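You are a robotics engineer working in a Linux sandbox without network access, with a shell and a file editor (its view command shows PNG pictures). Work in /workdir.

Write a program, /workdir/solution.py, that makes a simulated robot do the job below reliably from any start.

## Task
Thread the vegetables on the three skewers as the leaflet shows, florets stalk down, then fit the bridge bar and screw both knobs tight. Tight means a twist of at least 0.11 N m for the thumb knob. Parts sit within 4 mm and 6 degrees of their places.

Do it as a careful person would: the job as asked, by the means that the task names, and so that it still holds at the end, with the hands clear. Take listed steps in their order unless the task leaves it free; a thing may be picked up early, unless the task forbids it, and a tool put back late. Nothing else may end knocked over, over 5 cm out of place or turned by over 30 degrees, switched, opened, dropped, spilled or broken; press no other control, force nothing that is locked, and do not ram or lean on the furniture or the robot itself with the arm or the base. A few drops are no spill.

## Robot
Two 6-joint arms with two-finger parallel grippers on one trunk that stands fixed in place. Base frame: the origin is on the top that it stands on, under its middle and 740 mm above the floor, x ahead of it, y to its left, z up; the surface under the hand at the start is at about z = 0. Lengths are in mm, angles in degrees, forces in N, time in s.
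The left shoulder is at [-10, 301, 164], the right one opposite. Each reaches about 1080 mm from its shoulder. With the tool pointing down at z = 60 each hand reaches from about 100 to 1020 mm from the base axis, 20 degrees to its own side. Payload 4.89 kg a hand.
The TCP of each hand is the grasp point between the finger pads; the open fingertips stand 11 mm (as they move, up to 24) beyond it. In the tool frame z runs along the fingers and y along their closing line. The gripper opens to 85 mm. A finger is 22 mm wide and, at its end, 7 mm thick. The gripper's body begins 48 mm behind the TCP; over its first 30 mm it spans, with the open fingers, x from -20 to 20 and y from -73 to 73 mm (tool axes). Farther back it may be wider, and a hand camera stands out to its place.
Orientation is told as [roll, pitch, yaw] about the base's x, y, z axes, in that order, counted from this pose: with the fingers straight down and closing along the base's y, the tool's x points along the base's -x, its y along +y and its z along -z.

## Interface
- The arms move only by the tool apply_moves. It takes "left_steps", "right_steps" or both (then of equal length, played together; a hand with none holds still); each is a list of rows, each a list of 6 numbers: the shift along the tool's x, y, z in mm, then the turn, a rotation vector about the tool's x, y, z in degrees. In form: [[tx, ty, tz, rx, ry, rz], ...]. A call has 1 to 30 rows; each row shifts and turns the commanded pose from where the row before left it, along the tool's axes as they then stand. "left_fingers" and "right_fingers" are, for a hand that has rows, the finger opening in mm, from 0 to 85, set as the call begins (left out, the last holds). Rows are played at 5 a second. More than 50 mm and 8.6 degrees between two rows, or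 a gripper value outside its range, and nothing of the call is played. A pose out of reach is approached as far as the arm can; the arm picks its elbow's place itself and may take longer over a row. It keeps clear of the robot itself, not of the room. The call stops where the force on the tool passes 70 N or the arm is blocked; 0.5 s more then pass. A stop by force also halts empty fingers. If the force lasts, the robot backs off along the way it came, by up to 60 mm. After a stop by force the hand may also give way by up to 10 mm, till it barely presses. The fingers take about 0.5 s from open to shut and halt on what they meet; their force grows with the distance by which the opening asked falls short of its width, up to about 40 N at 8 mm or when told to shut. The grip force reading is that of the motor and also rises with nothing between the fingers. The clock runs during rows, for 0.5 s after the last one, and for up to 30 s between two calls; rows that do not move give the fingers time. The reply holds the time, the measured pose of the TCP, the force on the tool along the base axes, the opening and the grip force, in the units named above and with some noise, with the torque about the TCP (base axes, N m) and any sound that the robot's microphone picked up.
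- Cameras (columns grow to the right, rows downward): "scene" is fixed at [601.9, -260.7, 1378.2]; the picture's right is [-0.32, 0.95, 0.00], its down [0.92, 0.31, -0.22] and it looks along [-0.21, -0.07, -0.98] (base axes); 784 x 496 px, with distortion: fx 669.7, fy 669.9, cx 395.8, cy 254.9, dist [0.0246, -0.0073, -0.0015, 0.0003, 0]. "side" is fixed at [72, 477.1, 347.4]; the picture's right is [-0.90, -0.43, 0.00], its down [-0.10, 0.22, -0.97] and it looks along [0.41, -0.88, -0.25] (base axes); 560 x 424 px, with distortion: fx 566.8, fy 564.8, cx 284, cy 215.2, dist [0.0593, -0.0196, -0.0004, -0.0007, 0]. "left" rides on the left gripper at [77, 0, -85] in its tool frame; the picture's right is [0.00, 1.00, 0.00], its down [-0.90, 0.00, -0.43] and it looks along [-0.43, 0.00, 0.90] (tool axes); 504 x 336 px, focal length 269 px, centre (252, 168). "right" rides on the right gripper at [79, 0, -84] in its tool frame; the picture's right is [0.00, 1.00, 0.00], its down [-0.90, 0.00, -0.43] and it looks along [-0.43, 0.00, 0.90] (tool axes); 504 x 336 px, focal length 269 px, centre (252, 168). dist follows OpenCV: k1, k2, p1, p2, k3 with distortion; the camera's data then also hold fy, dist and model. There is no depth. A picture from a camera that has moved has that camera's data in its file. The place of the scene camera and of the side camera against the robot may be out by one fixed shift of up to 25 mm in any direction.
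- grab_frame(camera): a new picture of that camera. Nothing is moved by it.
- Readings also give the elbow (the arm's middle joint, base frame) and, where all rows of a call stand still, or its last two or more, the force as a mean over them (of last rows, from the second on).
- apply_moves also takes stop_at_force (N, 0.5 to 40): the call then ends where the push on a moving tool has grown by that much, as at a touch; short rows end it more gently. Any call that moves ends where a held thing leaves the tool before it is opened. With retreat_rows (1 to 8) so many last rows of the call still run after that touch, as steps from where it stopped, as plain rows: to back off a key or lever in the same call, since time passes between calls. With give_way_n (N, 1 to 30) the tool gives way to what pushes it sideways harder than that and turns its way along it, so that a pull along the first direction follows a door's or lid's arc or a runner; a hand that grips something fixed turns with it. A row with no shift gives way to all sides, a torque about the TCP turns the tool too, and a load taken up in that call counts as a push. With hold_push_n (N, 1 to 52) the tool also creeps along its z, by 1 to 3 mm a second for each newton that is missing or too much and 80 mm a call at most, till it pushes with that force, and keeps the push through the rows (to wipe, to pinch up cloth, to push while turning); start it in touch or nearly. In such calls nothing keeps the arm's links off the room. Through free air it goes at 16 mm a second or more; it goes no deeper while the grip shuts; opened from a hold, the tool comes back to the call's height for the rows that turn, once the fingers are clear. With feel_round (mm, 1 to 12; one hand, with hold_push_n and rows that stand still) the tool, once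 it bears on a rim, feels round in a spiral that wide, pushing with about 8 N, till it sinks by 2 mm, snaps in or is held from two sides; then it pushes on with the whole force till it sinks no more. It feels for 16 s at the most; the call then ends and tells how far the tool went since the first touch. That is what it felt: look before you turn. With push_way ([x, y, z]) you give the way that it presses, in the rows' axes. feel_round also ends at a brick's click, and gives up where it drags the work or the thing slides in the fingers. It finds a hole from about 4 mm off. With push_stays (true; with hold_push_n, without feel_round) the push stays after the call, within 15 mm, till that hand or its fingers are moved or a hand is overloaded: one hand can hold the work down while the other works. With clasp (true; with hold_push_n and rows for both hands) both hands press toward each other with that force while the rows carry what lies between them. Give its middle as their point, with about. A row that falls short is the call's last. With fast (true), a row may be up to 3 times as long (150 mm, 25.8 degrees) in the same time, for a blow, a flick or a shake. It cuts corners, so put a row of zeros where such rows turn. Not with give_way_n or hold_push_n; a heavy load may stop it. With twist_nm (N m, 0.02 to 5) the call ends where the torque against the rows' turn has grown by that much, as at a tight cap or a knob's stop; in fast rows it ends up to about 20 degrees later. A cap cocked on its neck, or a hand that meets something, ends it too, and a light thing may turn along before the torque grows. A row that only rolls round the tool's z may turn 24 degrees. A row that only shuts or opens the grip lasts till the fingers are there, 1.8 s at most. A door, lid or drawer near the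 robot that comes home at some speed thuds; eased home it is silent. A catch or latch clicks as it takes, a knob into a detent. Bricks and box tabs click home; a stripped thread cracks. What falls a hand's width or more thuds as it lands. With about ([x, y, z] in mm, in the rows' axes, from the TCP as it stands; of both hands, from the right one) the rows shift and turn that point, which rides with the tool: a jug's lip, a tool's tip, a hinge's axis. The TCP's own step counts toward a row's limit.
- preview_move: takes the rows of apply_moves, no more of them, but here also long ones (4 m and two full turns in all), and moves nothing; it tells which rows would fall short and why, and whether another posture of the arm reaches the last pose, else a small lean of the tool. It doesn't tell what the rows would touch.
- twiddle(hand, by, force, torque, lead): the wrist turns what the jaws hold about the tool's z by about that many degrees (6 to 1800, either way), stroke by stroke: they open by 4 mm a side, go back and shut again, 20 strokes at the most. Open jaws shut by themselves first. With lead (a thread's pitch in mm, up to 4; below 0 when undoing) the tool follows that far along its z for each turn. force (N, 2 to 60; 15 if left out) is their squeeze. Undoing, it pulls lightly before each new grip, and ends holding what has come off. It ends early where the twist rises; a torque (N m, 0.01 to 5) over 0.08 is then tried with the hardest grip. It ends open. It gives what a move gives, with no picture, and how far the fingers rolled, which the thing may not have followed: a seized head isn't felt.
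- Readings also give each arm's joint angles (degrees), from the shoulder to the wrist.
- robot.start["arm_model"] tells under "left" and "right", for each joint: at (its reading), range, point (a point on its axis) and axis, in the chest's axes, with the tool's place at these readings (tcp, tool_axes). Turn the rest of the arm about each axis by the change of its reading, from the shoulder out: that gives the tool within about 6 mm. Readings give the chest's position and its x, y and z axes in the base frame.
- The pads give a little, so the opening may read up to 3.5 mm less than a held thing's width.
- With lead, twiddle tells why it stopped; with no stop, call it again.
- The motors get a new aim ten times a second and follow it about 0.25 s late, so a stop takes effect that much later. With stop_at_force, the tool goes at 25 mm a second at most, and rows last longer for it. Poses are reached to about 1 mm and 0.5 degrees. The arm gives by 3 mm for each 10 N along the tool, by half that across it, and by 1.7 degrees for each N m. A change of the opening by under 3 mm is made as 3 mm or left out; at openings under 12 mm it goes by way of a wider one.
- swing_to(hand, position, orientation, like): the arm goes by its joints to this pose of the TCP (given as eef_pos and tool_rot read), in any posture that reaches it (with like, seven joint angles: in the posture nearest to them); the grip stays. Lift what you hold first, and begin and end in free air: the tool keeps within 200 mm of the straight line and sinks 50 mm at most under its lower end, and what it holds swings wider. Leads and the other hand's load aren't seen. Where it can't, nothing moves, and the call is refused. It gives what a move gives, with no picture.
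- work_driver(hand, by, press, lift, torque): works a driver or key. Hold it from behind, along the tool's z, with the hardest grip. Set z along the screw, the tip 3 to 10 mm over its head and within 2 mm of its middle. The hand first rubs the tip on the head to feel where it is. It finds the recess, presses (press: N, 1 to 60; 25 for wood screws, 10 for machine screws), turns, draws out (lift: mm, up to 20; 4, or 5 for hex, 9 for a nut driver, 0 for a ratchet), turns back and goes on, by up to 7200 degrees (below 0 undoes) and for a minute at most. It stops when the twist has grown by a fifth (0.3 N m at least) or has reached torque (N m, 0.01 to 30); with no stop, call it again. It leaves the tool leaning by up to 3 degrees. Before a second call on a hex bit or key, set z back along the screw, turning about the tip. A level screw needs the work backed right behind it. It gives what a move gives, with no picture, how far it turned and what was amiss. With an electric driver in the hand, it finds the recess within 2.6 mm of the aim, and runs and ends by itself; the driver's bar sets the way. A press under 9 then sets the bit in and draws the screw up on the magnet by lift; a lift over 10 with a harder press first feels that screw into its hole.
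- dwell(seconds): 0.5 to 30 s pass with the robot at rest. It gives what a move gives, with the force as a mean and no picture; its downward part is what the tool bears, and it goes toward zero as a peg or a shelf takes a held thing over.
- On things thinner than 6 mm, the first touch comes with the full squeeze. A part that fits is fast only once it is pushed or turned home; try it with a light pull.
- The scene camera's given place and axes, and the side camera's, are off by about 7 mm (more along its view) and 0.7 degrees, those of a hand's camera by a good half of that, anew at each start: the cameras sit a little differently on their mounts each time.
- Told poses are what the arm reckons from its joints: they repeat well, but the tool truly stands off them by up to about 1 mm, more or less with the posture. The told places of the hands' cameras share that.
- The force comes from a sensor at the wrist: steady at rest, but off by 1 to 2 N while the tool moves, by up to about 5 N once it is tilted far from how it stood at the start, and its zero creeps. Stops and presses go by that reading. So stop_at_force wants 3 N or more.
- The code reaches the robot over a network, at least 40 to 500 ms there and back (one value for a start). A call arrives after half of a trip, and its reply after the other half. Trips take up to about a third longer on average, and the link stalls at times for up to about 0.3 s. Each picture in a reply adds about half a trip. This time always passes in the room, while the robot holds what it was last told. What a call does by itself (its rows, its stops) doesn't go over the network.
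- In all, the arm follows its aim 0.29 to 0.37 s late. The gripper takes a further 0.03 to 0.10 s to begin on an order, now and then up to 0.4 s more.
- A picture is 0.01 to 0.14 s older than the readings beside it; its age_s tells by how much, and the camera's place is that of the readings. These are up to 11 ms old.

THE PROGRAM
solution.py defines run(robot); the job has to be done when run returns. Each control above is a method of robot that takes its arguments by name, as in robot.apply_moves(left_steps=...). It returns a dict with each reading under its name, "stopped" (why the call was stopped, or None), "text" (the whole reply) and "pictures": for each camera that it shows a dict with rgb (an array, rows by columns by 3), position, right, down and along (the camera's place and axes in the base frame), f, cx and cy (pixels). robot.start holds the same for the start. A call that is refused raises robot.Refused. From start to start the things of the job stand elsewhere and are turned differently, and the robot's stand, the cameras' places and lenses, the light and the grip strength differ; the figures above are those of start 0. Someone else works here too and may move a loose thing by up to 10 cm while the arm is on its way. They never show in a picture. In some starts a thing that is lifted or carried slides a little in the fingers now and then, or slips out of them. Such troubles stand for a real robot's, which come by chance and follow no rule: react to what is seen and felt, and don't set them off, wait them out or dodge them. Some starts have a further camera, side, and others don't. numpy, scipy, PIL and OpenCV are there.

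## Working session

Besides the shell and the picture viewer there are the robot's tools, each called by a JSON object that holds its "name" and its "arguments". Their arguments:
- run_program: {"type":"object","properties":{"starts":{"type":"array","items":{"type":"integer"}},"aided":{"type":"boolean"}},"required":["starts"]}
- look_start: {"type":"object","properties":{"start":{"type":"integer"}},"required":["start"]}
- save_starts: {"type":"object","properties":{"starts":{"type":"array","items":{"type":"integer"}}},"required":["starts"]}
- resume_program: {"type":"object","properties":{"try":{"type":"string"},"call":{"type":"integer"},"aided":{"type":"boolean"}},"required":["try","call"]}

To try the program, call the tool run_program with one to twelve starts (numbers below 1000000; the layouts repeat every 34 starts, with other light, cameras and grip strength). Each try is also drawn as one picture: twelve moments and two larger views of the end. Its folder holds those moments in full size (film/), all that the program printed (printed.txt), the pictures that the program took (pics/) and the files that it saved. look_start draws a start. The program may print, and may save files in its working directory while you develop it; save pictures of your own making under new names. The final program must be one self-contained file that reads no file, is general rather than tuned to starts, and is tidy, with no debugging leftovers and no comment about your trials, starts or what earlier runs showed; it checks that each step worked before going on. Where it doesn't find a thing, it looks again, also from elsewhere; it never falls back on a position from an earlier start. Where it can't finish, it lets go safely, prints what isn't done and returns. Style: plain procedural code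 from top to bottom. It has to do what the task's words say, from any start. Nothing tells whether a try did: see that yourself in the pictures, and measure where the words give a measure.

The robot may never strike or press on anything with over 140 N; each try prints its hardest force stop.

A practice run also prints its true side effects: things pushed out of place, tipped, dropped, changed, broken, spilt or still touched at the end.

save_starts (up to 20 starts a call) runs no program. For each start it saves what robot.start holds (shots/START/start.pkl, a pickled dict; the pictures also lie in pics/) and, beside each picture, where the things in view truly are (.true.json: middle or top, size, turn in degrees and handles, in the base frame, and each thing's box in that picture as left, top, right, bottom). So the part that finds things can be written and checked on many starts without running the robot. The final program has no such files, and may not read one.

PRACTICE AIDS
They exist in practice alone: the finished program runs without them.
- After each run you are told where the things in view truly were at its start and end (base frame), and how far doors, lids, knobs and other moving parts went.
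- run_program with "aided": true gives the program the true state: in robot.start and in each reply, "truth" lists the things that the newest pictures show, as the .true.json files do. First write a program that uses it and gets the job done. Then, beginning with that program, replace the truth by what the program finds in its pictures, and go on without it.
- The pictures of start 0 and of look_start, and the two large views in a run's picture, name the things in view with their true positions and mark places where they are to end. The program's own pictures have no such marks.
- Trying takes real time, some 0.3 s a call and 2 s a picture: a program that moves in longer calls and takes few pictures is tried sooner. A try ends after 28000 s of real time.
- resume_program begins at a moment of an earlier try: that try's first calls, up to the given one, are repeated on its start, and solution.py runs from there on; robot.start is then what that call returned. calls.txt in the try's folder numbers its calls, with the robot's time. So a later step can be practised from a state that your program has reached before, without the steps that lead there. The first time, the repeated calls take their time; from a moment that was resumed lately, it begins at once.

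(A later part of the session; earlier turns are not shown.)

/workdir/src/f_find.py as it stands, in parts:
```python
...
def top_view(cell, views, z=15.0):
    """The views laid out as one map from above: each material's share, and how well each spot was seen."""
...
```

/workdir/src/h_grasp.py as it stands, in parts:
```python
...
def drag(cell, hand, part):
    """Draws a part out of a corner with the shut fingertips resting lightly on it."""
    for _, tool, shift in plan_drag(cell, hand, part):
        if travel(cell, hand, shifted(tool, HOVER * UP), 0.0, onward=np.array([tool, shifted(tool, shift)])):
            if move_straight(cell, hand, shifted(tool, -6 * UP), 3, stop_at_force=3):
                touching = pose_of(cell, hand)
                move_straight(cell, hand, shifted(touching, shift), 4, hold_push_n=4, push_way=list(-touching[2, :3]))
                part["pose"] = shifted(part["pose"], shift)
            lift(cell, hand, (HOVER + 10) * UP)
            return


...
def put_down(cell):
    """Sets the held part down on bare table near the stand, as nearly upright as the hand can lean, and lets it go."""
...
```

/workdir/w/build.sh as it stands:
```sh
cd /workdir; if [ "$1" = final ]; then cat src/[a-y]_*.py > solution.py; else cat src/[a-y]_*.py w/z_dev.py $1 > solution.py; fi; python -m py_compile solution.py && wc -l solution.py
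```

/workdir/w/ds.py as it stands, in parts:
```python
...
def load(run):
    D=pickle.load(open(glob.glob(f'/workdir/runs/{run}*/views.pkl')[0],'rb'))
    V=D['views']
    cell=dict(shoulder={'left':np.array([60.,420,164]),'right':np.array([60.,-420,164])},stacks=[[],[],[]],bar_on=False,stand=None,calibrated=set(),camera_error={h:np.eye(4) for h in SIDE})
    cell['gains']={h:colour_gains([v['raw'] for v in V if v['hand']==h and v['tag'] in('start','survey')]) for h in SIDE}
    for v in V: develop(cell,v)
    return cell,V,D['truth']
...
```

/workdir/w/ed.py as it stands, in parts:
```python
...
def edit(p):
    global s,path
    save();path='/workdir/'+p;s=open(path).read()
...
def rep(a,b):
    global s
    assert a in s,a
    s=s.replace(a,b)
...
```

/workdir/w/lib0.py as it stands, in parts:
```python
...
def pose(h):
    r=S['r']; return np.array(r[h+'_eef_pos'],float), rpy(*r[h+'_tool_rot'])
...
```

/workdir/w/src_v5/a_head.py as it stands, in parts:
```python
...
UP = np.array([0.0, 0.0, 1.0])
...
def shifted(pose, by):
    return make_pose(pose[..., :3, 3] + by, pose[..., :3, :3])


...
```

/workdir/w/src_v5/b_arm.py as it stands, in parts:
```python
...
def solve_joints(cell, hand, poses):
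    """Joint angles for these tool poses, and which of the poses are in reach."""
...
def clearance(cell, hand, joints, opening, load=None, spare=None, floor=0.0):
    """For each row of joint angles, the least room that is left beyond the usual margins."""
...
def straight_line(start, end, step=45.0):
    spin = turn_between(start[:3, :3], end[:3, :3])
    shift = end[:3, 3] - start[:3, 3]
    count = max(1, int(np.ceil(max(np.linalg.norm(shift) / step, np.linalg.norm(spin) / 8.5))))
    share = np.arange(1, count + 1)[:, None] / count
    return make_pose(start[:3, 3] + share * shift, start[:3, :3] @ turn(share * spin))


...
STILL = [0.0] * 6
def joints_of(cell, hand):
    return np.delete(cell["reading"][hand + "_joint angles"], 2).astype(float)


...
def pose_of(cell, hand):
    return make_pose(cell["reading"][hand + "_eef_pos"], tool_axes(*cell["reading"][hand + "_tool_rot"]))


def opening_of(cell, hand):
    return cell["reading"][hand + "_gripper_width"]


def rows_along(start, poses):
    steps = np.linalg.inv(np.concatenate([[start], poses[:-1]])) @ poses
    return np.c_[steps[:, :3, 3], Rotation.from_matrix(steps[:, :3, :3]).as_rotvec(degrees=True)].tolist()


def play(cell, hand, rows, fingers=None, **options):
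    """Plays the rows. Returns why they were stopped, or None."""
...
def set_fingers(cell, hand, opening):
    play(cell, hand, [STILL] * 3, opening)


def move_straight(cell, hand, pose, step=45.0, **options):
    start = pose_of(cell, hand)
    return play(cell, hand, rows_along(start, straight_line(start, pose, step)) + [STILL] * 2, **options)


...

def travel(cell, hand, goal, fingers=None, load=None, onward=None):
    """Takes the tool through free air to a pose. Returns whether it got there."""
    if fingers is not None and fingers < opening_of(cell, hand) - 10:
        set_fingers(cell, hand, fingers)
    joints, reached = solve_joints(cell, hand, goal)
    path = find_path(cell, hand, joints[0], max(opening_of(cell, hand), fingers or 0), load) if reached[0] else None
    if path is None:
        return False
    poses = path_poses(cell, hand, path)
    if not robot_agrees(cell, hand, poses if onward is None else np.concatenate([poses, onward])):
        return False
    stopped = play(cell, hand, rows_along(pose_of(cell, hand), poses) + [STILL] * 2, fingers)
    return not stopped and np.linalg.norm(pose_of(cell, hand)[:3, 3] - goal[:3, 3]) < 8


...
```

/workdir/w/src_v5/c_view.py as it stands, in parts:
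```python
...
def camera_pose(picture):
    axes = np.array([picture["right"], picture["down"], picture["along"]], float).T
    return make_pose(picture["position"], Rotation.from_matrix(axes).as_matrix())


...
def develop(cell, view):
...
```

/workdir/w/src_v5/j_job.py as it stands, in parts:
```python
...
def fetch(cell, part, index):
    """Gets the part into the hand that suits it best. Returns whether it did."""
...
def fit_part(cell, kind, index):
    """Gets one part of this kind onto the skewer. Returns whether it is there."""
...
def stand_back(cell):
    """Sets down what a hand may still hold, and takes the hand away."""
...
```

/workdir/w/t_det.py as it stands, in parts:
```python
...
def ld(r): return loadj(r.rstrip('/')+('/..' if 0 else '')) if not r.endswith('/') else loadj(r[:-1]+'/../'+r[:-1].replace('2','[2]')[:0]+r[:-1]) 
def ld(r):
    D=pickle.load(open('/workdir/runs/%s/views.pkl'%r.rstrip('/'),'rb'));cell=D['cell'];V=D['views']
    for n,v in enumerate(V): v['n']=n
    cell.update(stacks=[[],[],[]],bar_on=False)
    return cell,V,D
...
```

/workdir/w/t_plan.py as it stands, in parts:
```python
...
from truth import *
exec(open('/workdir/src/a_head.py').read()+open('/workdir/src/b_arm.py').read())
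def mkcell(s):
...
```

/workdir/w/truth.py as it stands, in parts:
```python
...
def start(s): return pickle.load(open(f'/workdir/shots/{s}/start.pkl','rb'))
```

```bash
cd /workdir && cat > w/x_resume.py <<'E'


def revive(robot,run,upto=None):
    D=pickle.load(open('/workdir/runs/%s/views.pkl'%run,'rb'));cell=CELL[0]=D['cell'];V=D['views']
    cell.update(robot=robot,reading=robot.start,hold=None,hand=None)
    cell['survey']=[v for v in V[:24] if v['tag'] in('start','survey')]
    for v in cell['survey']: develop(cell,v)
    stacks,bar=cell['stacks'],cell['bar_on'];cell.update(stacks=[[],[],[]],bar_on=False)
    cell['chart']=top_view(cell,[v for v in cell['survey'] if v['tag']=='survey'])
    cell.update(stacks=stacks,bar_on=bar)
    for p in cell['parts']: p['hands failed']=[]
    return cell
E
cat > w/x1.py <<'E'
def run(robot):
    if robot.start['t']>600:
        cell=revive(robot,'030_start23');cell['hand']='left'
        print(fit_part(cell,'bar',1))
    else:
        cell=revive(robot,'030_start1');cell.update(hand='left',stacks=[['corn'],[],[]],bar_on=False)
        part=min([p for p in cell['parts'] if p['kind']=='knob'],key=lambda p:p['pose'][0,3])
        for _ in range(4):
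            part=min([p for p in cell['parts'] if p['kind']=='knob'],key=lambda p:np.linalg.norm(p['pose'][:2,3]-[100,30]))
            if fetch(cell,part,2): break
        put_down(cell);cell['hold']=None
    stand_back(cell)
E
sh w/build.sh "w/x_resume.py w/x1.py"
```

```text
1779 solution.py
```

{"name": "resume_program", "arguments": {"try": "030_start1", "call": 74, "aided": true}}

```text
start 1: the program ran to its end; ended at 186 s after 41 calls; force stops 0; side effects: none; picture: runs/031_start1/film.png
truly, at the start (base frame, mm): roasting stand middle [361.0, -169.0, 62.0], turned -88.0 degrees; corn cob round middle [162.0, -53.0, 11.0], turned -95.0 degrees; pepper square middle [156.0, -260.0, 6.0], turned 37.0 degrees; courgette round middle [439.0, 77.0, 18.0], turned 124.0 degrees; cored floret middle [245.0, -207.0, 16.0], turned -128.0 degrees; courgette round middle [224.0, -127.0, 10.0], turned 131.0 degrees; cored floret middle [439.0, -434.0, 24.0], turned 95.0 degrees; corn cob round middle [445.0, 226.0, 11.0], turned 177.0 degrees; pepper square middle [256.0, -427.0, 14.0], turned 178.0 degrees; pepper square middle [203.0, -341.0, 6.0], turned 9.0 degrees; courgette round middle [463.0, -36.0, 17.0], turned -24.0 degrees; cored floret middle [566.0, -439.0, 16.0], turned -9.0 degrees; corn cob round middle [305.0, 201.0, 11.0], turned -14.0 degrees; bridge bar middle [477.0, -125.0, 5.0], turned -93.0 degrees; thumb knob middle [158.0, 13.0, 9.0], turned 50.0 degrees; thumb knob middle [205.0, -415.0, 9.0], turned -102.0 degrees
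truly, at the end (base frame, mm): roasting stand middle [361.0, -169.0, 62.0], turned -88.0 degrees; corn cob round middle [358.0, -102.0, 27.0], turned -1.0 degrees; pepper square middle [156.0, -260.0, 6.0], turned 37.0 degrees; courgette round middle [439.0, 77.0, 18.0], turned 124.0 degrees; cored floret middle [245.0, -207.0, 16.0], turned -128.0 degrees; courgette round middle [224.0, -127.0, 10.0], turned 131.0 degrees; cored floret middle [439.0, -434.0, 24.0], turned 95.0 degrees; corn cob round middle [445.0, 226.0, 11.0], turned 177.0 degrees; pepper square middle [256.0, -427.0, 14.0], turned 178.0 degrees; pepper square middle [203.0, -341.0, 6.0], turned 9.0 degrees; courgette round middle [463.0, -36.0, 17.0], turned -24.0 degrees; cored floret middle [566.0, -439.0, 16.0], turned -9.0 degrees; corn cob round middle [305.0, 201.0, 11.0], turned -14.0 degrees; bridge bar middle [477.0, -125.0, 5.0], turned -93.0 degrees; thumb knob middle [232.0, -56.0, 9.0], turned 69.0 degrees; thumb knob middle [205.0, -415.0, 9.0], turned -102.0 degrees
```

{"name": "resume_program", "arguments": {"try": "030_start23", "call": 422, "aided": true}}

```text
start 23: the program ran to its end; ended at 968 s after 139 calls; force stops 0; side effects: none; picture: runs/032_start23/film.png
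truly, at the start (base frame, mm): roasting stand middle [360.0, -144.0, 62.0], turned -90.0 degrees; corn cob round middle [220.0, 169.0, 11.0], turned -6.0 degrees; pepper square middle [250.0, -131.0, 6.0], turned -171.0 degrees; courgette round middle [267.0, 51.0, 18.0], turned -152.0 degrees; cored floret middle [222.0, -432.0, 16.0], turned -86.0 degrees; courgette round middle [452.0, 114.0, 18.0], turned 66.0 degrees; cored floret middle [302.0, -371.0, 24.0], turned -11.0 degrees; corn cob round middle [142.0, -51.0, 11.0], turned 111.0 degrees; pepper square middle [367.0, -315.0, 14.0], turned -24.0 degrees; pepper square middle [440.0, -324.0, 14.0], turned -69.0 degrees; courgette round middle [222.0, -18.0, 14.0], turned -51.0 degrees; cored floret middle [499.0, -91.0, 16.0], turned -81.0 degrees; corn cob round middle [365.0, 161.0, 15.0], turned -49.0 degrees; bridge bar middle [443.0, -193.0, 5.0], turned -92.0 degrees; thumb knob middle [264.0, -236.0, 9.0], turned 7.0 degrees; thumb knob middle [147.0, -326.0, 9.0], turned 112.0 degrees
truly, at the end (base frame, mm): roasting stand middle [361.0, -141.0, 62.0], turned -90.0 degrees; corn cob round middle [360.0, -207.0, 91.0], turned -59.0 degrees; pepper square middle [360.0, -207.0, 22.0], turned 180.0 degrees; courgette round middle [359.0, -207.0, 38.0], turned -72.0 degrees; cored floret middle [361.0, -75.0, 86.0], turned 176.0 degrees; courgette round middle [361.0, -142.0, 26.0], turned 160.0 degrees; cored floret middle [360.0, -207.0, 64.0], turned -141.0 degrees; corn cob round middle [361.0, -142.0, 79.0], turned -158.0 degrees; pepper square middle [361.0, -141.0, 96.0], turned 180.0 degrees; pepper square middle [361.0, -75.0, 44.0], turned -2.0 degrees; courgette round middle [360.0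, -76.0, 60.0], turned 69.0 degrees; cored floret middle [361.0, -141.0, 52.0], turned 11.0 degrees; corn cob round middle [361.0, -75.0, 27.0], turned 55.0 degrees; bridge bar middle [361.0, -142.0, 107.0], turned -90.0 degrees; thumb knob middle [264.0, -236.0, 9.0], turned 7.0 degrees; thumb knob middle [147.0, -326.0, 9.0], turned 112.0 degrees
True
```

```bash
cd /workdir; cut -c1-190 runs/031_start1/log.txt; echo; cut -c1-190 runs/032_start23/log.txt
```

```text
 118   88   measure_part knob [75.5 15.7  8.5] tilt 0.0 yaw -7.0 score 0.82 v[0, 1] err [ 0.5 -1.3 -0.5] true tilt 0 yaw 55.0
 127   95    STOP ['drag'] [88.3 29.3 36.7] w 0.0 15.9N F [0.7, 0.1, 2.3] stopped in row 11 (left hand): the force on the tool changed by as much as was asked; the commanded pose now lies on
 134  101   drag left to [149.2  46.9   8.5]
 134  101  take left FAILED [149.2  46.9   8.5] tilt 0.0 yaw -7.0 w 0.0 15.6N F [1.4, 0.3, 0.2]
 140  106   measure_stand [0.88][ 361.4 -169.1   -0. ] tilt 0.0 yaw -87.8 err [ 0.4 -0.1  0. ] true tilt 0 yaw -88.0 v3
 140  106  look_round [([365.0, -135.0], 0.78, 0), ([353.0, -198.0], 0.72, 0), ([392.0, -120.0], 0.74, 0)]
 148  112   measure_part knob [107.8  28.6   8.5] tilt 0.0 yaw -7.9 score 0.91 v[4, 5] err [ 0.8 -1.4 -0.5] true tilt 0 yaw 49.0
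 170  129  take left ok [ 3.5  0.  21.5] askew 29.8 w 26.2 20.2N F [1.1, 0.1, -0.3]
 176  136   STOP ['put_down'] [236.9 -50.7  29.1] w 26.2 20.2N F [0.9, -0.8, 0.7] stopped in row 17 (left hand): the force on the tool changed by as much as was asked; the commanded pose now
 180  139  put_down [236.4 -50.5  99.1]

 715  595  === bar on 1
 724  603    measure_part bar [ 418.6 -192.    11.1] tilt 89.9 yaw -90.7 score 0.77 v[0, 1] err [0.6 0.  0.1] true tilt 90 yaw -91.0
 733  610     STOP ['drag'] [ 416.8 -192.1   48.1] w 0.0 30.6N F [0.2, -0.7, 1.6] stopped in row 11 (left hand): the force on the tool changed by as much as was asked; the commanded pose now
 740  616    drag left to [ 498.6 -192.9   11.1]
 740  616   take left FAILED [ 498.6 -192.9   11.1] tilt 89.9 yaw -90.7 w 0.0 32.1N F [-0.1, -0.2, 1.0]
 748  622    measure_stand [0.98][ 360.4 -144.     0. ] tilt 0.0 yaw -90.5 err [0.4 0.  0. ] true tilt 0 yaw -90.0 v3
 748  622   look_round [([419.0, -192.0], 0.76, 0), ([317.0, 36.0], 0.63, 0), ([434.0, -306.0], 0.61, 0)]
 756  629    measure_part bar [ 418.6 -192.1   11.5] tilt 89.4 yaw -90.6 score 0.92 v[4, 5] err [ 0.6 -0.1  0.5] true tilt 90 yaw -91.0
 767  647     STOP ['drag'] [ 416.8 -192.1   48.2] w 0.0 30.0N F [0.0, -0.2, 2.3] stopped in row 12 (left hand): the force on the tool changed by as much as was asked; the commanded pose now
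 774  653    drag left to [ 498.6 -193.    11.5]
 774  653   take left FAILED [ 498.6 -193.    11.5] tilt 89.4 yaw -90.6 w 0.0 31.2N F [-0.2, -0.4, 1.0]
 782  659    measure_stand [0.97][ 360.7 -141.2    0. ] tilt 0.0 yaw -90.4 err [-0.3 -0.2  0. ] true tilt 0 yaw -90.0 v7
 782  660   look_round [([419.0, -192.0], 0.78, 0), ([317.0, 36.0], 0.63, 0), ([434.0, -306.0], 0.61, 0)]
 791  667    measure_part bar [ 418.6 -192.2   11.4] tilt 89.9 yaw -90.6 score 0.79 v[8, 9] err [ 0.6 -0.2  0.4] true tilt 90 yaw -91.0
 800  675     STOP ['drag'] [ 416.  -193.2   48.1] w 0.0 31.4N F [-0.2, -0.5, 1.8] stopped in row 12 (left hand): the force on the tool changed by as much as was asked; the commanded pose no
 807  681    drag left to [ 498.6 -193.1   11.4]
 807  681   take left FAILED [ 498.6 -193.1   11.4] tilt 89.9 yaw -90.6 w 0.0 32.0N F [0.1, -0.5, 0.6]
 815  687    measure_stand [0.98][ 360.8 -141.2    0. ] tilt 0.0 yaw -90.4 err [-0.2 -0.2  0. ] true tilt 0 yaw -90.0 v11
 815  687   look_round [([419.0, -192.0], 0.77, 0), ([317.0, 36.0], 0.63, 0), ([434.0, -306.0], 0.61, 0)]
 825  694    measure_part bar [ 418.7 -192.3   11.5] tilt 89.9 yaw -90.6 score 0.82 v[12, 13] err [ 0.7 -0.3  0.5] true tilt 90 yaw -91.0
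 833  702     STOP ['drag'] [ 417.  -192.1   48.1] w 0.0 32.5N F [-0.3, -0.6, 1.7] stopped in row 11 (left hand): the force on the tool changed by as much as was asked; the commanded pose no
 840  707    drag left to [ 498.7 -193.1   11.5]
 840  707   take left FAILED [ 498.7 -193.1   11.5] tilt 89.9 yaw -90.6 w 0.0 32.3N F [-0.3, -0.9, 1.0]
 849  713    measure_stand [0.97][ 360.6 -141.3   -0. ] tilt 0.0 yaw -90.4 err [-0.4 -0.3  0. ] true tilt 0 yaw -90.0 v15
 849  713   look_round [([416.0, -192.0], 0.8, 0), ([317.0, 36.0], 0.63, 0), ([434.0, -306.0], 0.61, 0)]
 857  720    measure_part bar [ 418.9 -192.5   11.1] tilt 90.0 yaw -90.6 score 0.87 v[16, 17] err [ 0.9 -0.5  0.1] true tilt 90 yaw -91.0
 868  730     STOP ['drag'] [ 416.7 -192.9   48. ] w 0.0 29.7N F [-0.1, -0.9, 2.3] stopped in row 11 (left hand): the force on the tool changed by as much as was asked; the commanded pose no
 875  736    drag left to [ 498.9 -193.4   11.1]
 875  736   take left FAILED [ 498.9 -193.4   11.1] tilt 90.0 yaw -90.6 w 0.0 30.0N F [-0.1, -0.2, 0.9]
 883  742    measure_stand [0.98][ 360.9 -141.     0. ] tilt 0.0 yaw -90.3 err [-0.1 -0.   0. ] true tilt 0 yaw -90.0 v19
 883  742   look_round [([431.0, -192.0], 0.9, 0), ([317.0, 36.0], 0.63, 0), ([434.0, -306.0], 0.61, 0)]
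 892  750    measure_part bar [ 430.8 -192.6    5. ] tilt 0.0 yaw -90.7 score 0.99 v[20, 21] err [-0.2  0.4  0. ] true tilt 0 yaw -91.0
 901  757     STOP ['drag'] [ 434.5 -195.5   33.8] w 0.0 27.1N F [0.6, -0.9, 1.9] stopped in row 13 (left hand): the force on the tool changed by as much as was asked; the commanded pose now
 906  763    drag left to [ 475.8 -193.2    5. ]
 906  763   take left FAILED [ 475.8 -193.2    5. ] tilt 0.0 yaw -90.7 w 0.0 26.9N F [0.8, -0.7, 0.3]
 915  769    measure_stand [0.98][ 361.1 -141.5    0. ] tilt 0.0 yaw -90.3 err [ 0.1 -0.5  0. ] true tilt 0 yaw -90.0 v23
 915  769   look_round [([476.0, -193.0], 0.9, 1), ([317.0, 36.0], 0.63, 0), ([434.0, -306.0], 0.61, 0)]
 929  780    measure_part bar [ 473.8 -193.7    5. ] tilt 0.0 yaw -96.2 score 0.99 v[24, 25] err [ 0.8 -0.7 -0. ] true tilt 0 yaw -96.0
 944  792   take right ok [-0.5  0.  22.1] askew -0.1 w 21.8 39.5N F [0.0, 1.1, -2.2]
 947  796    slide_seen 0.1 of 39 v28 err [-0.2 -2.5  0. ] true tilt 0 yaw -90.0
 947  796    measure_stand [0.97][ 361.4 -142.2   -0. ] tilt 0.0 yaw -90.4 err [ 0.4 -1.2  0. ] true tilt 0 yaw -90.0 v28
 957  808    slide_seen 0.3 of 39 v29 err [-0.3 -2.1 -0.2] true tilt 0 yaw -90.0
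 959  813   enter True spin 0 aim [0. 0.] (0.2,-0.1)6.4
 962  822    seen_on_skewer True v30 err [ 0.4 -0.2  0. ] true tilt 0 yaw -90.0
```

```bash
cd /workdir && cat > w/t1.py <<'E'
from t_det import *
D=pickle.load(open('runs/032_start23/views.pkl','rb'))
for n,v in enumerate(D['views'][:9]):
    print(n,v['t'],v['tag'],v['tool'][:3,3],v['tool'][:3,2],v['tool'][:3,0],[(t['centre'],t['yaw']) for t in v['all'] if t['name'].startswith('roas') or t['name'].startswith('corn') and t['centre'][2]>85])
E
python w/t1.py; sed -n 423,470p runs/032_start23/calls.txt | tr '\n' ';'; ls runs/032_start23 runs/032_start23/film
```

```text
423 717.1 s preview_move;424 719.0 s apply_moves;425 719.2 s grab_frame;426 719.6 s preview_move;427 724.9 s apply_moves;428 725.1 s grab_frame;429 728.6 s apply_moves;430 728.8 s preview_move;431 730.6 s apply_moves;432 733.6 s apply_moves;433 739.0 s apply_moves;434 740.6 s apply_moves;435 740.9 s preview_move;436 743.5 s apply_moves;437 743.7 s grab_frame;438 744.1 s preview_move;439 748.7 s apply_moves;440 748.9 s grab_frame;441 749.9 s preview_move;442 753.0 s apply_moves;443 753.2 s grab_frame;444 753.6 s preview_move;445 756.9 s apply_moves;446 757.1 s grab_frame;447 760.2 s apply_moves;448 760.5 s preview_move;449 764.1 s apply_moves;450 767.1 s apply_moves;451 772.4 s apply_moves;452 774.1 s apply_moves;453 774.3 s preview_move;454 776.9 s apply_moves;455 777.2 s grab_frame;456 777.5 s preview_move;457 782.2 s apply_moves;458 782.4 s grab_frame;459 783.4 s preview_move;460 786.5 s apply_moves;461 786.6 s grab_frame;462 787.0 s preview_move;463 791.6 s apply_moves;464 791.9 s grab_frame;465 795.4 s apply_moves;466 795.6 s preview_move;467 797.6 s apply_moves;468 800.7 s apply_moves;469 805.9 s apply_moves;470 807.5 s apply_moves;runs/032_start23:
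calls.txt
film
film.png
log.txt
pics
printed.txt
solution.py

runs/032_start23/film:
00_0s.png
01_36s.png
02_73s.png
03_112s.png
04_166s.png
05_234s.png
06_324s.png
07_449s.png
08_619s.png
09_729s.png
10_850s.png
11_968s.pngTraceback (most recent call last):
  File "/workdir/w/t1.py", line 2, in <module>
    D=pickle.load(open('runs/032_start23/views.pkl','rb'))
                  ~~~~^^^^^^^^^^^^^^^^^^^^^^^^^^^^^^^^^^^
FileNotFoundError: [Errno 2] No such file or directory: 'runs/032_start23/views.pkl'
```

```bash
cd /workdir && ls runs/032_start23/pics | head -30; ls runs/032_start23/pics | wc -l; f=$(ls runs/032_start23/pics/*.json | head -1); cat $f | head -c 600
```

```text
473_left.json
473_left.png
476_left.json
476_left.png
479_left.json
479_left.png
489_left.json
489_left.png
492_left.json
492_left.png
495_left.json
495_left.png
498_left.json
498_left.png
508_left.json
508_left.png
511_left.json
511_left.png
514_left.json
514_left.png
517_left.json
517_left.png
527_left.json
527_left.png
530_left.json
530_left.png
533_left.json
533_left.png
536_left.json
536_left.png
64
{"position": [509.6, -79.0, 270.3], "right": [0.8652, -0.5014, -0.0037], "down": [-0.451, -0.7814, 0.4313], "along": [-0.2191, -0.3715, -0.9022], "f": 269.1, "cx": 252.0, "cy": 168.0, "age_s": 0.12}
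```

```bash
cd /workdir && cat > w/t1.py <<'E'
from t_det import *
import json
cell,V,D=ld('030_start23');sv=[v for v in V[:24] if v['tag']=='survey']
for v in sv: develop(cell,v)
cell['chart']=top_view(cell,sv);cell['stacks']=V[-1]['stacks']
fs=sorted(glob.glob('runs/032_start23/pics/*.json'))
ims=[]
for f in fs[:10]:
    T=camera_pose(json.load(open(f)))@np.linalg.inv(cell['mount']['left']);q=solve_joints(cell,'left',T)[0][0]
    print(f[-13:],T[:3,3],T[:3,2],T[:3,0],q,clearance(cell,'left',q,85.))
    ims.append(cv2.imread(f[:-4]+'png'))
cv2.imwrite('w/a.png',np.vstack([np.hstack(ims[i:i+3]) for i in (2,5)]))
E
python w/t1.py
```

```text
473_left.json [ 471.22 -145.21  185.23] [-0.  0. -1.] [ 0.5   0.87 -0.  ] [ 42.88  29.54  76.13 105.43  89.92 -77.23] [24.8]
476_left.json [ 433.61 -180.28  118.2 ] [ 0.  0. -1.] [0.77 0.64 0.  ] [ 47.23  33.69  79.91 113.46  90.16 -92.85] [10.34]
479_left.json [ 400.13 -191.59  118.41] [ 0. -0. -1.] [-1.  0. -0.] [ 49.9   32.61  81.76 114.56  90.04  49.81] [7.82]
489_left.json [ 444.56 -238.65  220.77] [ 0.    0.01 -1.  ] [-0.77 -0.64 -0.01] [49.74 37.93 57.35 95.18 90.43 89.59] [24.8]
492_left.json [ 489.42 -140.68  185.11] [-0.01 -0.   -1.  ] [-0.17  0.98 -0.  ] [ 41.5   30.47  74.72 105.03  89.66 -38.47] [24.8]
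495_left.json [ 434.53 -180.57  117.48] [ 0.01  0.01 -1.  ] [0.77 0.64 0.01] [ 47.3   33.8   79.89 113.68  90.47 -92.73] [10.57]
498_left.json [ 346.96 -240.58  120.21] [ 0.  0. -1.] [-0.17  0.99 -0.  ] [ 55.81  35.2   77.13 112.35  90.04 -24.26] [11.27]
508_left.json [ 444.11 -238.21  222.35] [ 0. -0. -1.] [-0.77 -0.64  0.  ] [49.59 37.57 57.78 95.53 89.96 89.44] [24.8]
511_left.json [ 490.51 -141.1   184.79] [ 0.    0.01 -1.  ] [-0.18  0.98  0.01] [ 41.72  30.71  74.39 104.92  90.4  -38.1 ] [24.8]
514_left.json [ 433.48 -180.54  118.32] [-0.  0. -1.] [0.77 0.64 0.  ] [ 47.22  33.69  79.9  113.46  90.06 -92.91] [10.34]
```

View /workdir/w/a.png

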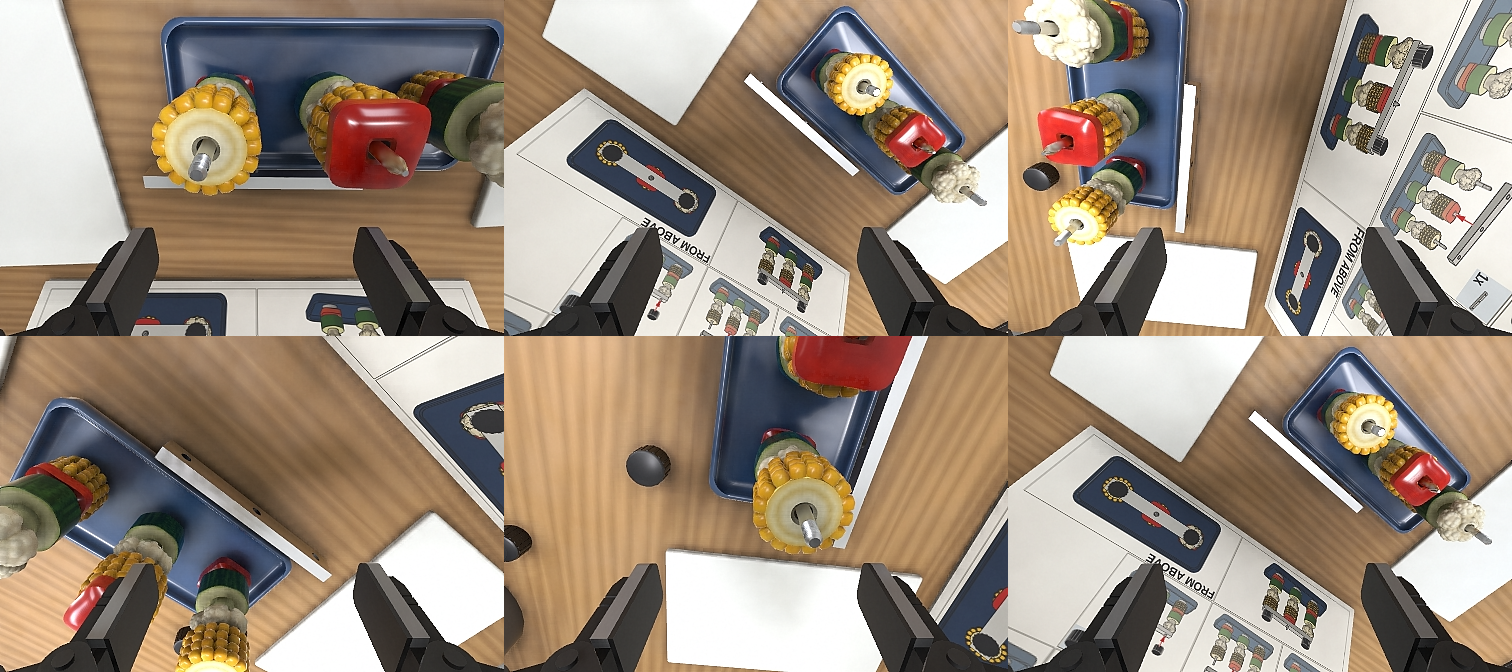

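```bash
cd /workdir/w && cat > e1.py <<'E'
from ed import *
edit('src/b_arm.py')
rep('''def travel(cell, hand, goal, fingers=None, load=None, onward=None):
    """Takes the tool through free air to a pose. Returns whether it got there."""
    if fingers is not None and fingers < opening_of(cell, hand) - 10:
        set_fingers(cell, hand, fingers)
''','''def fingers_can_move(cell, hand, opening):
    """Whether the fingers have room to go to this opening where the hand is."""
    room = [clearance(cell, hand, joints_of(cell, hand), each)[0] for each in np.linspace(opening_of(cell, hand), opening, 5)]
    return min(room) > min(6.0, room[0] - 1)


def travel(cell, hand, goal, fingers=None, load=None, onward=None):
    """Takes the tool through free air to a pose. Returns whether it got there."""
    if fingers is not None:
        if not fingers_can_move(cell, hand, fingers):
            travel(cell, hand, shifted(pose_of(cell, hand), 60 * UP))
        if fingers < opening_of(cell, hand) - 10:
            set_fingers(cell, hand, fingers)
''')
edit('src/h_grasp.py')
rep('''                move_straight(cell, hand, shifted(touching, shift), 4, hold_push_n=4, push_way=list(-touching[2, :3]))
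''','''                rows = [STILL] * 6 + rows_along(touching, straight_line(touching, shifted(touching, shift), 4))
                play(cell, hand, rows, hold_push_n=5, push_way=list(-touching[2, :3]))
''')
E
python e1.py; cd ..; sh w/build.sh "w/x_resume.py w/x1.py"
```

```text
1789 solution.py
```

{"name": "resume_program", "arguments": {"try": "030_start23", "call": 422, "aided": true}}

```text
start 23: the program ran to its end; ended at 838 s after 70 calls; force stops 0; side effects: none; picture: runs/033_start23/film.png
truly, at the start (base frame, mm): roasting stand middle [360.0, -144.0, 62.0], turned -90.0 degrees; corn cob round middle [220.0, 169.0, 11.0], turned -6.0 degrees; pepper square middle [250.0, -131.0, 6.0], turned -171.0 degrees; courgette round middle [267.0, 51.0, 18.0], turned -152.0 degrees; cored floret middle [222.0, -432.0, 16.0], turned -86.0 degrees; courgette round middle [452.0, 114.0, 18.0], turned 66.0 degrees; cored floret middle [302.0, -371.0, 24.0], turned -11.0 degrees; corn cob round middle [142.0, -51.0, 11.0], turned 111.0 degrees; pepper square middle [367.0, -315.0, 14.0], turned -24.0 degrees; pepper square middle [440.0, -324.0, 14.0], turned -69.0 degrees; courgette round middle [222.0, -18.0, 14.0], turned -51.0 degrees; cored floret middle [499.0, -91.0, 16.0], turned -81.0 degrees; corn cob round middle [365.0, 161.0, 15.0], turned -49.0 degrees; bridge bar middle [443.0, -193.0, 5.0], turned -92.0 degrees; thumb knob middle [264.0, -236.0, 9.0], turned 7.0 degrees; thumb knob middle [147.0, -326.0, 9.0], turned 112.0 degrees
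truly, at the end (base frame, mm): roasting stand middle [360.0, -144.0, 62.0], turned -90.0 degrees; corn cob round middle [360.0, -211.0, 91.0], turned -90.0 degrees; pepper square middle [360.0, -210.0, 22.0], turned 179.0 degrees; courgette round middle [359.0, -211.0, 38.0], turned -73.0 degrees; cored floret middle [361.0, -78.0, 86.0], turned 176.0 degrees; courgette round middle [361.0, -144.0, 26.0], turned 160.0 degrees; cored floret middle [360.0, -211.0, 64.0], turned -139.0 degrees; corn cob round middle [361.0, -145.0, 79.0], turned -159.0 degrees; pepper square middle [361.0, -144.0, 96.0], turned 180.0 degrees; pepper square middle [360.0, -78.0, 44.0], turned -2.0 degrees; courgette round middle [360.0, -78.0, 60.0], turned 69.0 degrees; cored floret middle [360.0, -144.0, 52.0], turned 10.0 degrees; corn cob round middle [361.0, -78.0, 27.0], turned 54.0 degrees; bridge bar middle [361.0, -144.0, 113.0], turned -90.0 degrees; thumb knob middle [264.0, -236.0, 9.0], turned 7.0 degrees; thumb knob middle [147.0, -326.0, 9.0], turned 112.0 degrees
True
```

{"name": "resume_program", "arguments": {"try": "030_start1", "call": 74, "aided": true}}

```text
start 1: the program ran to its end; ended at 187 s after 42 calls; force stops 0; side effects: none; picture: runs/034_start1/film.png
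truly, at the start (base frame, mm): roasting stand middle [361.0, -169.0, 62.0], turned -88.0 degrees; corn cob round middle [162.0, -53.0, 11.0], turned -95.0 degrees; pepper square middle [156.0, -260.0, 6.0], turned 37.0 degrees; courgette round middle [439.0, 77.0, 18.0], turned 124.0 degrees; cored floret middle [245.0, -207.0, 16.0], turned -128.0 degrees; courgette round middle [224.0, -127.0, 10.0], turned 131.0 degrees; cored floret middle [439.0, -434.0, 24.0], turned 95.0 degrees; corn cob round middle [445.0, 226.0, 11.0], turned 177.0 degrees; pepper square middle [256.0, -427.0, 14.0], turned 178.0 degrees; pepper square middle [203.0, -341.0, 6.0], turned 9.0 degrees; courgette round middle [463.0, -36.0, 17.0], turned -24.0 degrees; cored floret middle [566.0, -439.0, 16.0], turned -9.0 degrees; corn cob round middle [305.0, 201.0, 11.0], turned -14.0 degrees; bridge bar middle [477.0, -125.0, 5.0], turned -93.0 degrees; thumb knob middle [158.0, 13.0, 9.0], turned 50.0 degrees; thumb knob middle [205.0, -415.0, 9.0], turned -102.0 degrees
truly, at the end (base frame, mm): roasting stand middle [361.0, -169.0, 62.0], turned -88.0 degrees; corn cob round middle [358.0, -102.0, 27.0], turned -1.0 degrees; pepper square middle [156.0, -260.0, 6.0], turned 37.0 degrees; courgette round middle [439.0, 77.0, 18.0], turned 124.0 degrees; cored floret middle [245.0, -207.0, 16.0], turned -128.0 degrees; courgette round middle [224.0, -127.0, 10.0], turned 131.0 degrees; cored floret middle [439.0, -434.0, 24.0], turned 95.0 degrees; corn cob round middle [445.0, 226.0, 11.0], turned 177.0 degrees; pepper square middle [256.0, -427.0, 14.0], turned 178.0 degrees; pepper square middle [203.0, -341.0, 6.0], turned 9.0 degrees; courgette round middle [463.0, -36.0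, 17.0], turned -24.0 degrees; cored floret middle [566.0, -439.0, 16.0], turned -9.0 degrees; corn cob round middle [305.0, 201.0, 11.0], turned -14.0 degrees; bridge bar middle [477.0, -125.0, 5.0], turned -93.0 degrees; thumb knob middle [233.0, -57.0, 9.0], turned 36.0 degrees; thumb knob middle [205.0, -415.0, 9.0], turned -102.0 degrees
```

```bash
cd /workdir; cut -c1-150 runs/033_start23/log.txt; echo; cut -c1-150 runs/034_start1/log.txt
```

```text
 715    0  === bar on 1
 724    8    measure_part bar [ 418.4 -191.8   11.6] tilt 89.5 yaw -90.6 score 0.78 v[0, 1] err [0.4 0.2 0.6] true tilt 90 yaw -91.0
 735   17     STOP ['drag'] [ 416.3 -191.7   48.1] w 0.0 30.5N F [-0.1, -0.6, 2.7] stopped in row 11 (left hand): the force on the tool changed by as 
 743   24    drag left to [ 498.4 -192.7   11.6]
 743   24   take left FAILED [ 498.4 -192.7   11.6] tilt 89.5 yaw -90.6 w 0.0 30.0N F [-0.4, -0.4, 0.8]
 751   30    measure_stand [0.98][ 360.6 -143.8    0. ] tilt 0.0 yaw -90.5 err [0.6 0.2 0. ] true tilt 0 yaw -90.0 v3
 751   30   look_round [([431.0, -192.0], 0.91, 0), ([317.0, 39.0], 0.64, 0), ([434.0, -306.0], 0.61, 0)]
 760   38    measure_part bar [ 430.9 -192.1    5. ] tilt 0.0 yaw -90.6 score 0.99 v[4, 5] err [-0.1 -0.1  0. ] true tilt 0 yaw -91.0
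 770   46     STOP ['drag'] [ 435.  -191.9   34.6] w 0.0 32.1N F [-0.3, -0.7, 1.7] stopped in row 12 (left hand): the force on the tool changed by as 
 776   53    drag left to [ 475.9 -192.6    5. ]
 776   53   take left FAILED [ 475.9 -192.6    5. ] tilt 0.0 yaw -90.6 w 0.0 31.8N F [-0.7, -0.6, 0.4]
 784   59    measure_stand [0.96][ 360.8 -144.1   -0. ] tilt 0.0 yaw -90.5 err [ 0.8 -0.1  0. ] true tilt 0 yaw -90.0 v7
 784   59   look_round [([476.0, -193.0], 0.91, 1), ([332.0, -132.0], 0.63, 0), ([317.0, 39.0], 0.64, 0)]
 798   70    measure_part bar [ 473.5 -194.9    5. ] tilt 0.0 yaw -86.5 score 0.99 v[8, 9] err [ 0.5 -0.9 -0. ] true tilt 0 yaw -86.0
 814   82   take right ok [ 0.2  0.  21.9] askew -0.2 w 21.8 39.9N F [-0.5, 1.1, -1.9]
 816   86    slide_seen 0.2 of 39 v12 err [ 0.8 -3.  -0.3] true tilt 1 yaw -91.0
 816   86    measure_stand [0.97][ 361.3 -145.1   -0. ] tilt 0.0 yaw -90.5 err [ 1.3 -1.1  0. ] true tilt 0 yaw -90.0 v12
 827  104    slide_seen 0.4 of 39 v13 err [ 0.6 -2.5  0.5] true tilt 1 yaw -90.0
 829  114     down to [ 361.4 -145.   112.6] w 21.8 39.6N F [0.2, 0.4, 0.0] stopped in row 4 (right hand): the force on the tool changed
 829  114   enter True spin 0 aim [0. 0.] (-0.3,-0.1)7.5
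 833  120    seen_on_skewer True v14 err [ 0.3 -1.1 -6. ] true tilt 4 yaw -90.0

 118    8   measure_part knob [75.5 15.5  8.5] tilt 0.0 yaw -18.9 score 0.83 v[0, 1] err [ 0.5 -1.5 -0.5] true tilt 0 yaw 55.0
 127   15    STOP ['drag'] [87.7 28.6 36.6] w 0.0 16.3N F [0.8, 0.4, 2.4] stopped in row 11 (left hand): the force on the tool changed by as much as w
 135   24   drag left to [135.7  68.2   8.5]
 135   24  take left FAILED [135.7  68.2   8.5] tilt 0.0 yaw -18.9 w 0.0 16.1N F [2.0, 0.1, 0.9]
 141   29   measure_stand [0.88][ 361.1 -168.6   -0. ] tilt 0.0 yaw -88.0 err [0.1 0.4 0. ] true tilt 0 yaw -88.0 v3
 141   29  look_round [([365.0, -135.0], 0.78, 0), ([353.0, -198.0], 0.72, 0), ([392.0, -120.0], 0.74, 0)]
 156   40   measure_part knob [133.   66.5   8.5] tilt 0.0 yaw 3.6 score 0.93 v[4, 5] err [-0.  -0.5 -0.5] true tilt 0 yaw 54.0
 171   51  take right ok [-0.4 -0.  18.4] askew -0.3 w 26.2 20.8N F [0.1, 0.3, -0.7]
 178   59   STOP ['put_down'] [233.1 -56.7  27. ] w 26.2 20.9N F [0.2, 0.0, 1.0] stopped in row 17 (right hand): the force on the tool changed by as m
 181   61  put_down [232.8 -57.1  96.5]
```

```bash
cd /workdir && ls runs/033_start23/pics/*.png | tail -3; python - <<'E'
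import cv2,glob,numpy as np
f=sorted(glob.glob('runs/033_start23/pics/*.png'))[-3:]
a=np.hstack([cv2.imread(x) for x in f])
b=cv2.imread('runs/033_start23/film.png');print(b.shape)
b=b[int(b.shape[0]*.55):];b=cv2.resize(b,(a.shape[1],int(b.shape[0]*a.shape[1]/b.shape[1])))
cv2.imwrite('w/a.png',np.vstack([a,b]))
E
grep -h -A7 "=== bar" runs/030_start{0,10,1}/log.txt runs/021_start*/log.txt | cut -c1-160; grep -c "down to" runs/030*/log.txt; grep -h "down to" runs/030*/log.txt runs/021*/log.txt| cut -c1-110
```

```text
runs/033_start23/pics/534_right.png
runs/033_start23/pics/540_right.png
runs/033_start23/pics/544_right.png
(1000, 1280, 3)
 825  819  === bar on 1
 835  827    measure_part bar [ 480.5 -443.     5. ] tilt 0.0 yaw -93.5 score 0.92 v[111, 112] err [ 0.5  0.  -0. ] true tilt 0 yaw -94.0
 849  839   take right ok [-0.1 -0.  21. ] askew 0.0 w 21.8 39.4N F [0.4, 0.3, -1.9]
 856  849    slide_seen 0.2 of 26 v115 err [-0.7  1.3 -1.2] true tilt 1 yaw 79.0
 856  849    measure_stand [0.96][ 352.8 -417.3   -0. ] tilt 0.0 yaw -100.6 err [-0.2  0.7  0. ] true tilt 0 yaw -101.0 v115
 867  862    slide_seen 0.3 of 26 v116 err [ 0.   0.4 -0.9] true tilt 1 yaw 79.0
 869  864   enter True spin 180 aim [-0.5 -0.7] (-0.3,-1.1)6.7
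 873  870    seen_on_skewer True v117 err [-0.2 -0.3  0. ] true tilt 0 yaw 79.0
--
 702  724  === bar on 1
 709  730    measure_part bar [ 471.1 -548.3    5. ] tilt 0.0 yaw -93.2 score 0.95 v[104, 105] err [ 0.1  1.7 -0. ] true tilt 0 yaw -93.0
 722  740    STOP ['take'] [ 472.5 -525.1   96.7] w 14.0 0.0N F [-1.5, 0.3, -0.3] stopped in row 5 (right hand): the held thing left the tool; the commanded pos
 722  740   take right ok [-22.3   0.   21.2] askew -0.2 w 14.0 0.0N F [-1.5, 0.3, -0.3]
 728  745    measure_stand [0.97][ 385.6 -551.5   -0. ] tilt 0.0 yaw -89.8 err [0.6 1.5 0. ] true tilt 0 yaw 90.0 v109
 728  745   look_round [([470.0, -546.0], 0.97, 0), ([518.0, -366.0], 0.87, 0), ([521.0, -423.0], 0.73, 0)]
 736  752    measure_part bar [ 471.9 -546.2    5. ] tilt 0.0 yaw -95.3 score 0.95 v[110, 111] err [-0.1  1.8 -0. ] true tilt 0 yaw -95.0
 749  762   take right ok [-22.    0.   21.3] askew -0.2 w 22.0 31.1N F [-1.3, 0.4, -0.9]
--
 684  683  === bar on 1
 692  689    measure_part bar [ 478.2 -125.8    5. ] tilt 0.0 yaw -93.3 score 0.98 v[100, 101] err [ 1.2 -0.8  0. ] true tilt 0 yaw -93.0
 708  702   take left ok [-0.6 -0.  21.6] askew -0.0 w 22.1 20.4N F [0.3, -0.2, -0.3]
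 711  706    slide_seen 0.3 of 39 v104 err [ 0.9 -1.7  0. ] true tilt 0 yaw -88.0
 711  706    measure_stand [0.85, 0.85][ 362.  -169.2    0. ] tilt 0.0 yaw -87.9 err [ 1.  -1.2  0. ] true tilt 0 yaw -88.0 v104
 721  719    slide_seen 0.7 of 39 v105 err [ 0.7 -1.3 -0.1] true tilt 0 yaw -88.0
 723  721   enter True spin 0 aim [0.2 0.4] (0.5,-0.0)7.4
 727  727    seen_on_skewer True v106 err [-0.  -1.2  0. ] true tilt 0 yaw -88.0
--
 966  787  === bar on 1
 977  795    measure_part bar [ 469.2 -563.9    5. ] tilt 0.0 yaw -87.4 score 0.95 v[105, 106] err [ 1.2  1.1 -0. ] true tilt 0 yaw -87.0
 998  808   take right ok [-0.1 -0.  21.9] askew 0.1 w 22.0 33.5N F [-0.4, 0.0, -3.1]
1001  812    slide_seen 0.4 of 35 v109 err [-0.   2.6 -0.1] true tilt 1 yaw -90.0
1001  812    measure_stand [0.94][ 369.9 -538.8   -0. ] tilt 0.0 yaw -90.2 err [0.9 1.2 0. ] true tilt 0 yaw -90.0 v109
1042  878    slide_seen 1.4 of 35 v110 err [-0.3  3.1 -0.1] true tilt 1 yaw -90.0
1045  888   enter True spin 0 aim [-0.6 -1.9] (-0.6,-1.2)1.3 (-0.9,-3.4)0.5 (1.7,-1.9)0.8 (-2.6,-1.1)0.7 (-0.1,1.5)6.9
1049  899    seen_on_skewer True v111 err [0.9 0.2 0. ] true tilt 0 yaw -90.0
--
1123  922  === bar on 1
1130  927    measure_part bar [ 467.8 -139.7    5. ] tilt 0.0 yaw -90.0 score 0.99 v[217, 218] err [-0.2  0.3  0. ] true tilt 0 yaw -90.0
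1145  937   take left ok [-0.2  0.  21.8] askew 0.2 w 22.0 30.2N F [-0.2, 0.1, -0.9]
1147  940    slide_seen 0.1 of 39 v221 err [-0.9  1.2  0.1] true tilt 0 yaw -90.0
1147  940    measure_stand [0.96][ 359.2 -116.9   -0. ] tilt 0.0 yaw -89.9 err [0.2 0.1 0. ] true tilt 0 yaw -90.0 v221
1158  951    slide_seen 0.3 of 39 v222 err [-0.6  0.7 -0.6] true tilt 0 yaw -90.0
1159  953   enter True spin 0 aim [-0.1 -0.2] (-0.4,-0.5)7.8
1163  958    seen_on_skewer True v223 err [0.2 1.1 0. ] true tilt 0 yaw -90.0
runs/030_start0/log.txt:1
runs/030_start1/log.txt:0
runs/030_start10/log.txt:0
runs/030_start23/log.txt:0
 570  532     down to [ 353.  -417.9   81.5] w 40.7 14.3N F [0.1, 0.1, 0.3] stopped in row 15 (right hand): th
 175  113     down to [ 369.8 -473.2  130. ] w 42.8 13.3N F [-0.5, -1.0, -1.3] stopped in row 3 (right hand): 
 628  486     down to [ 371.8 -474.3  120.3] w 38.5 12.2N F [-0.1, 0.3, 0.1] stopped in row 4 (right hand): th
```

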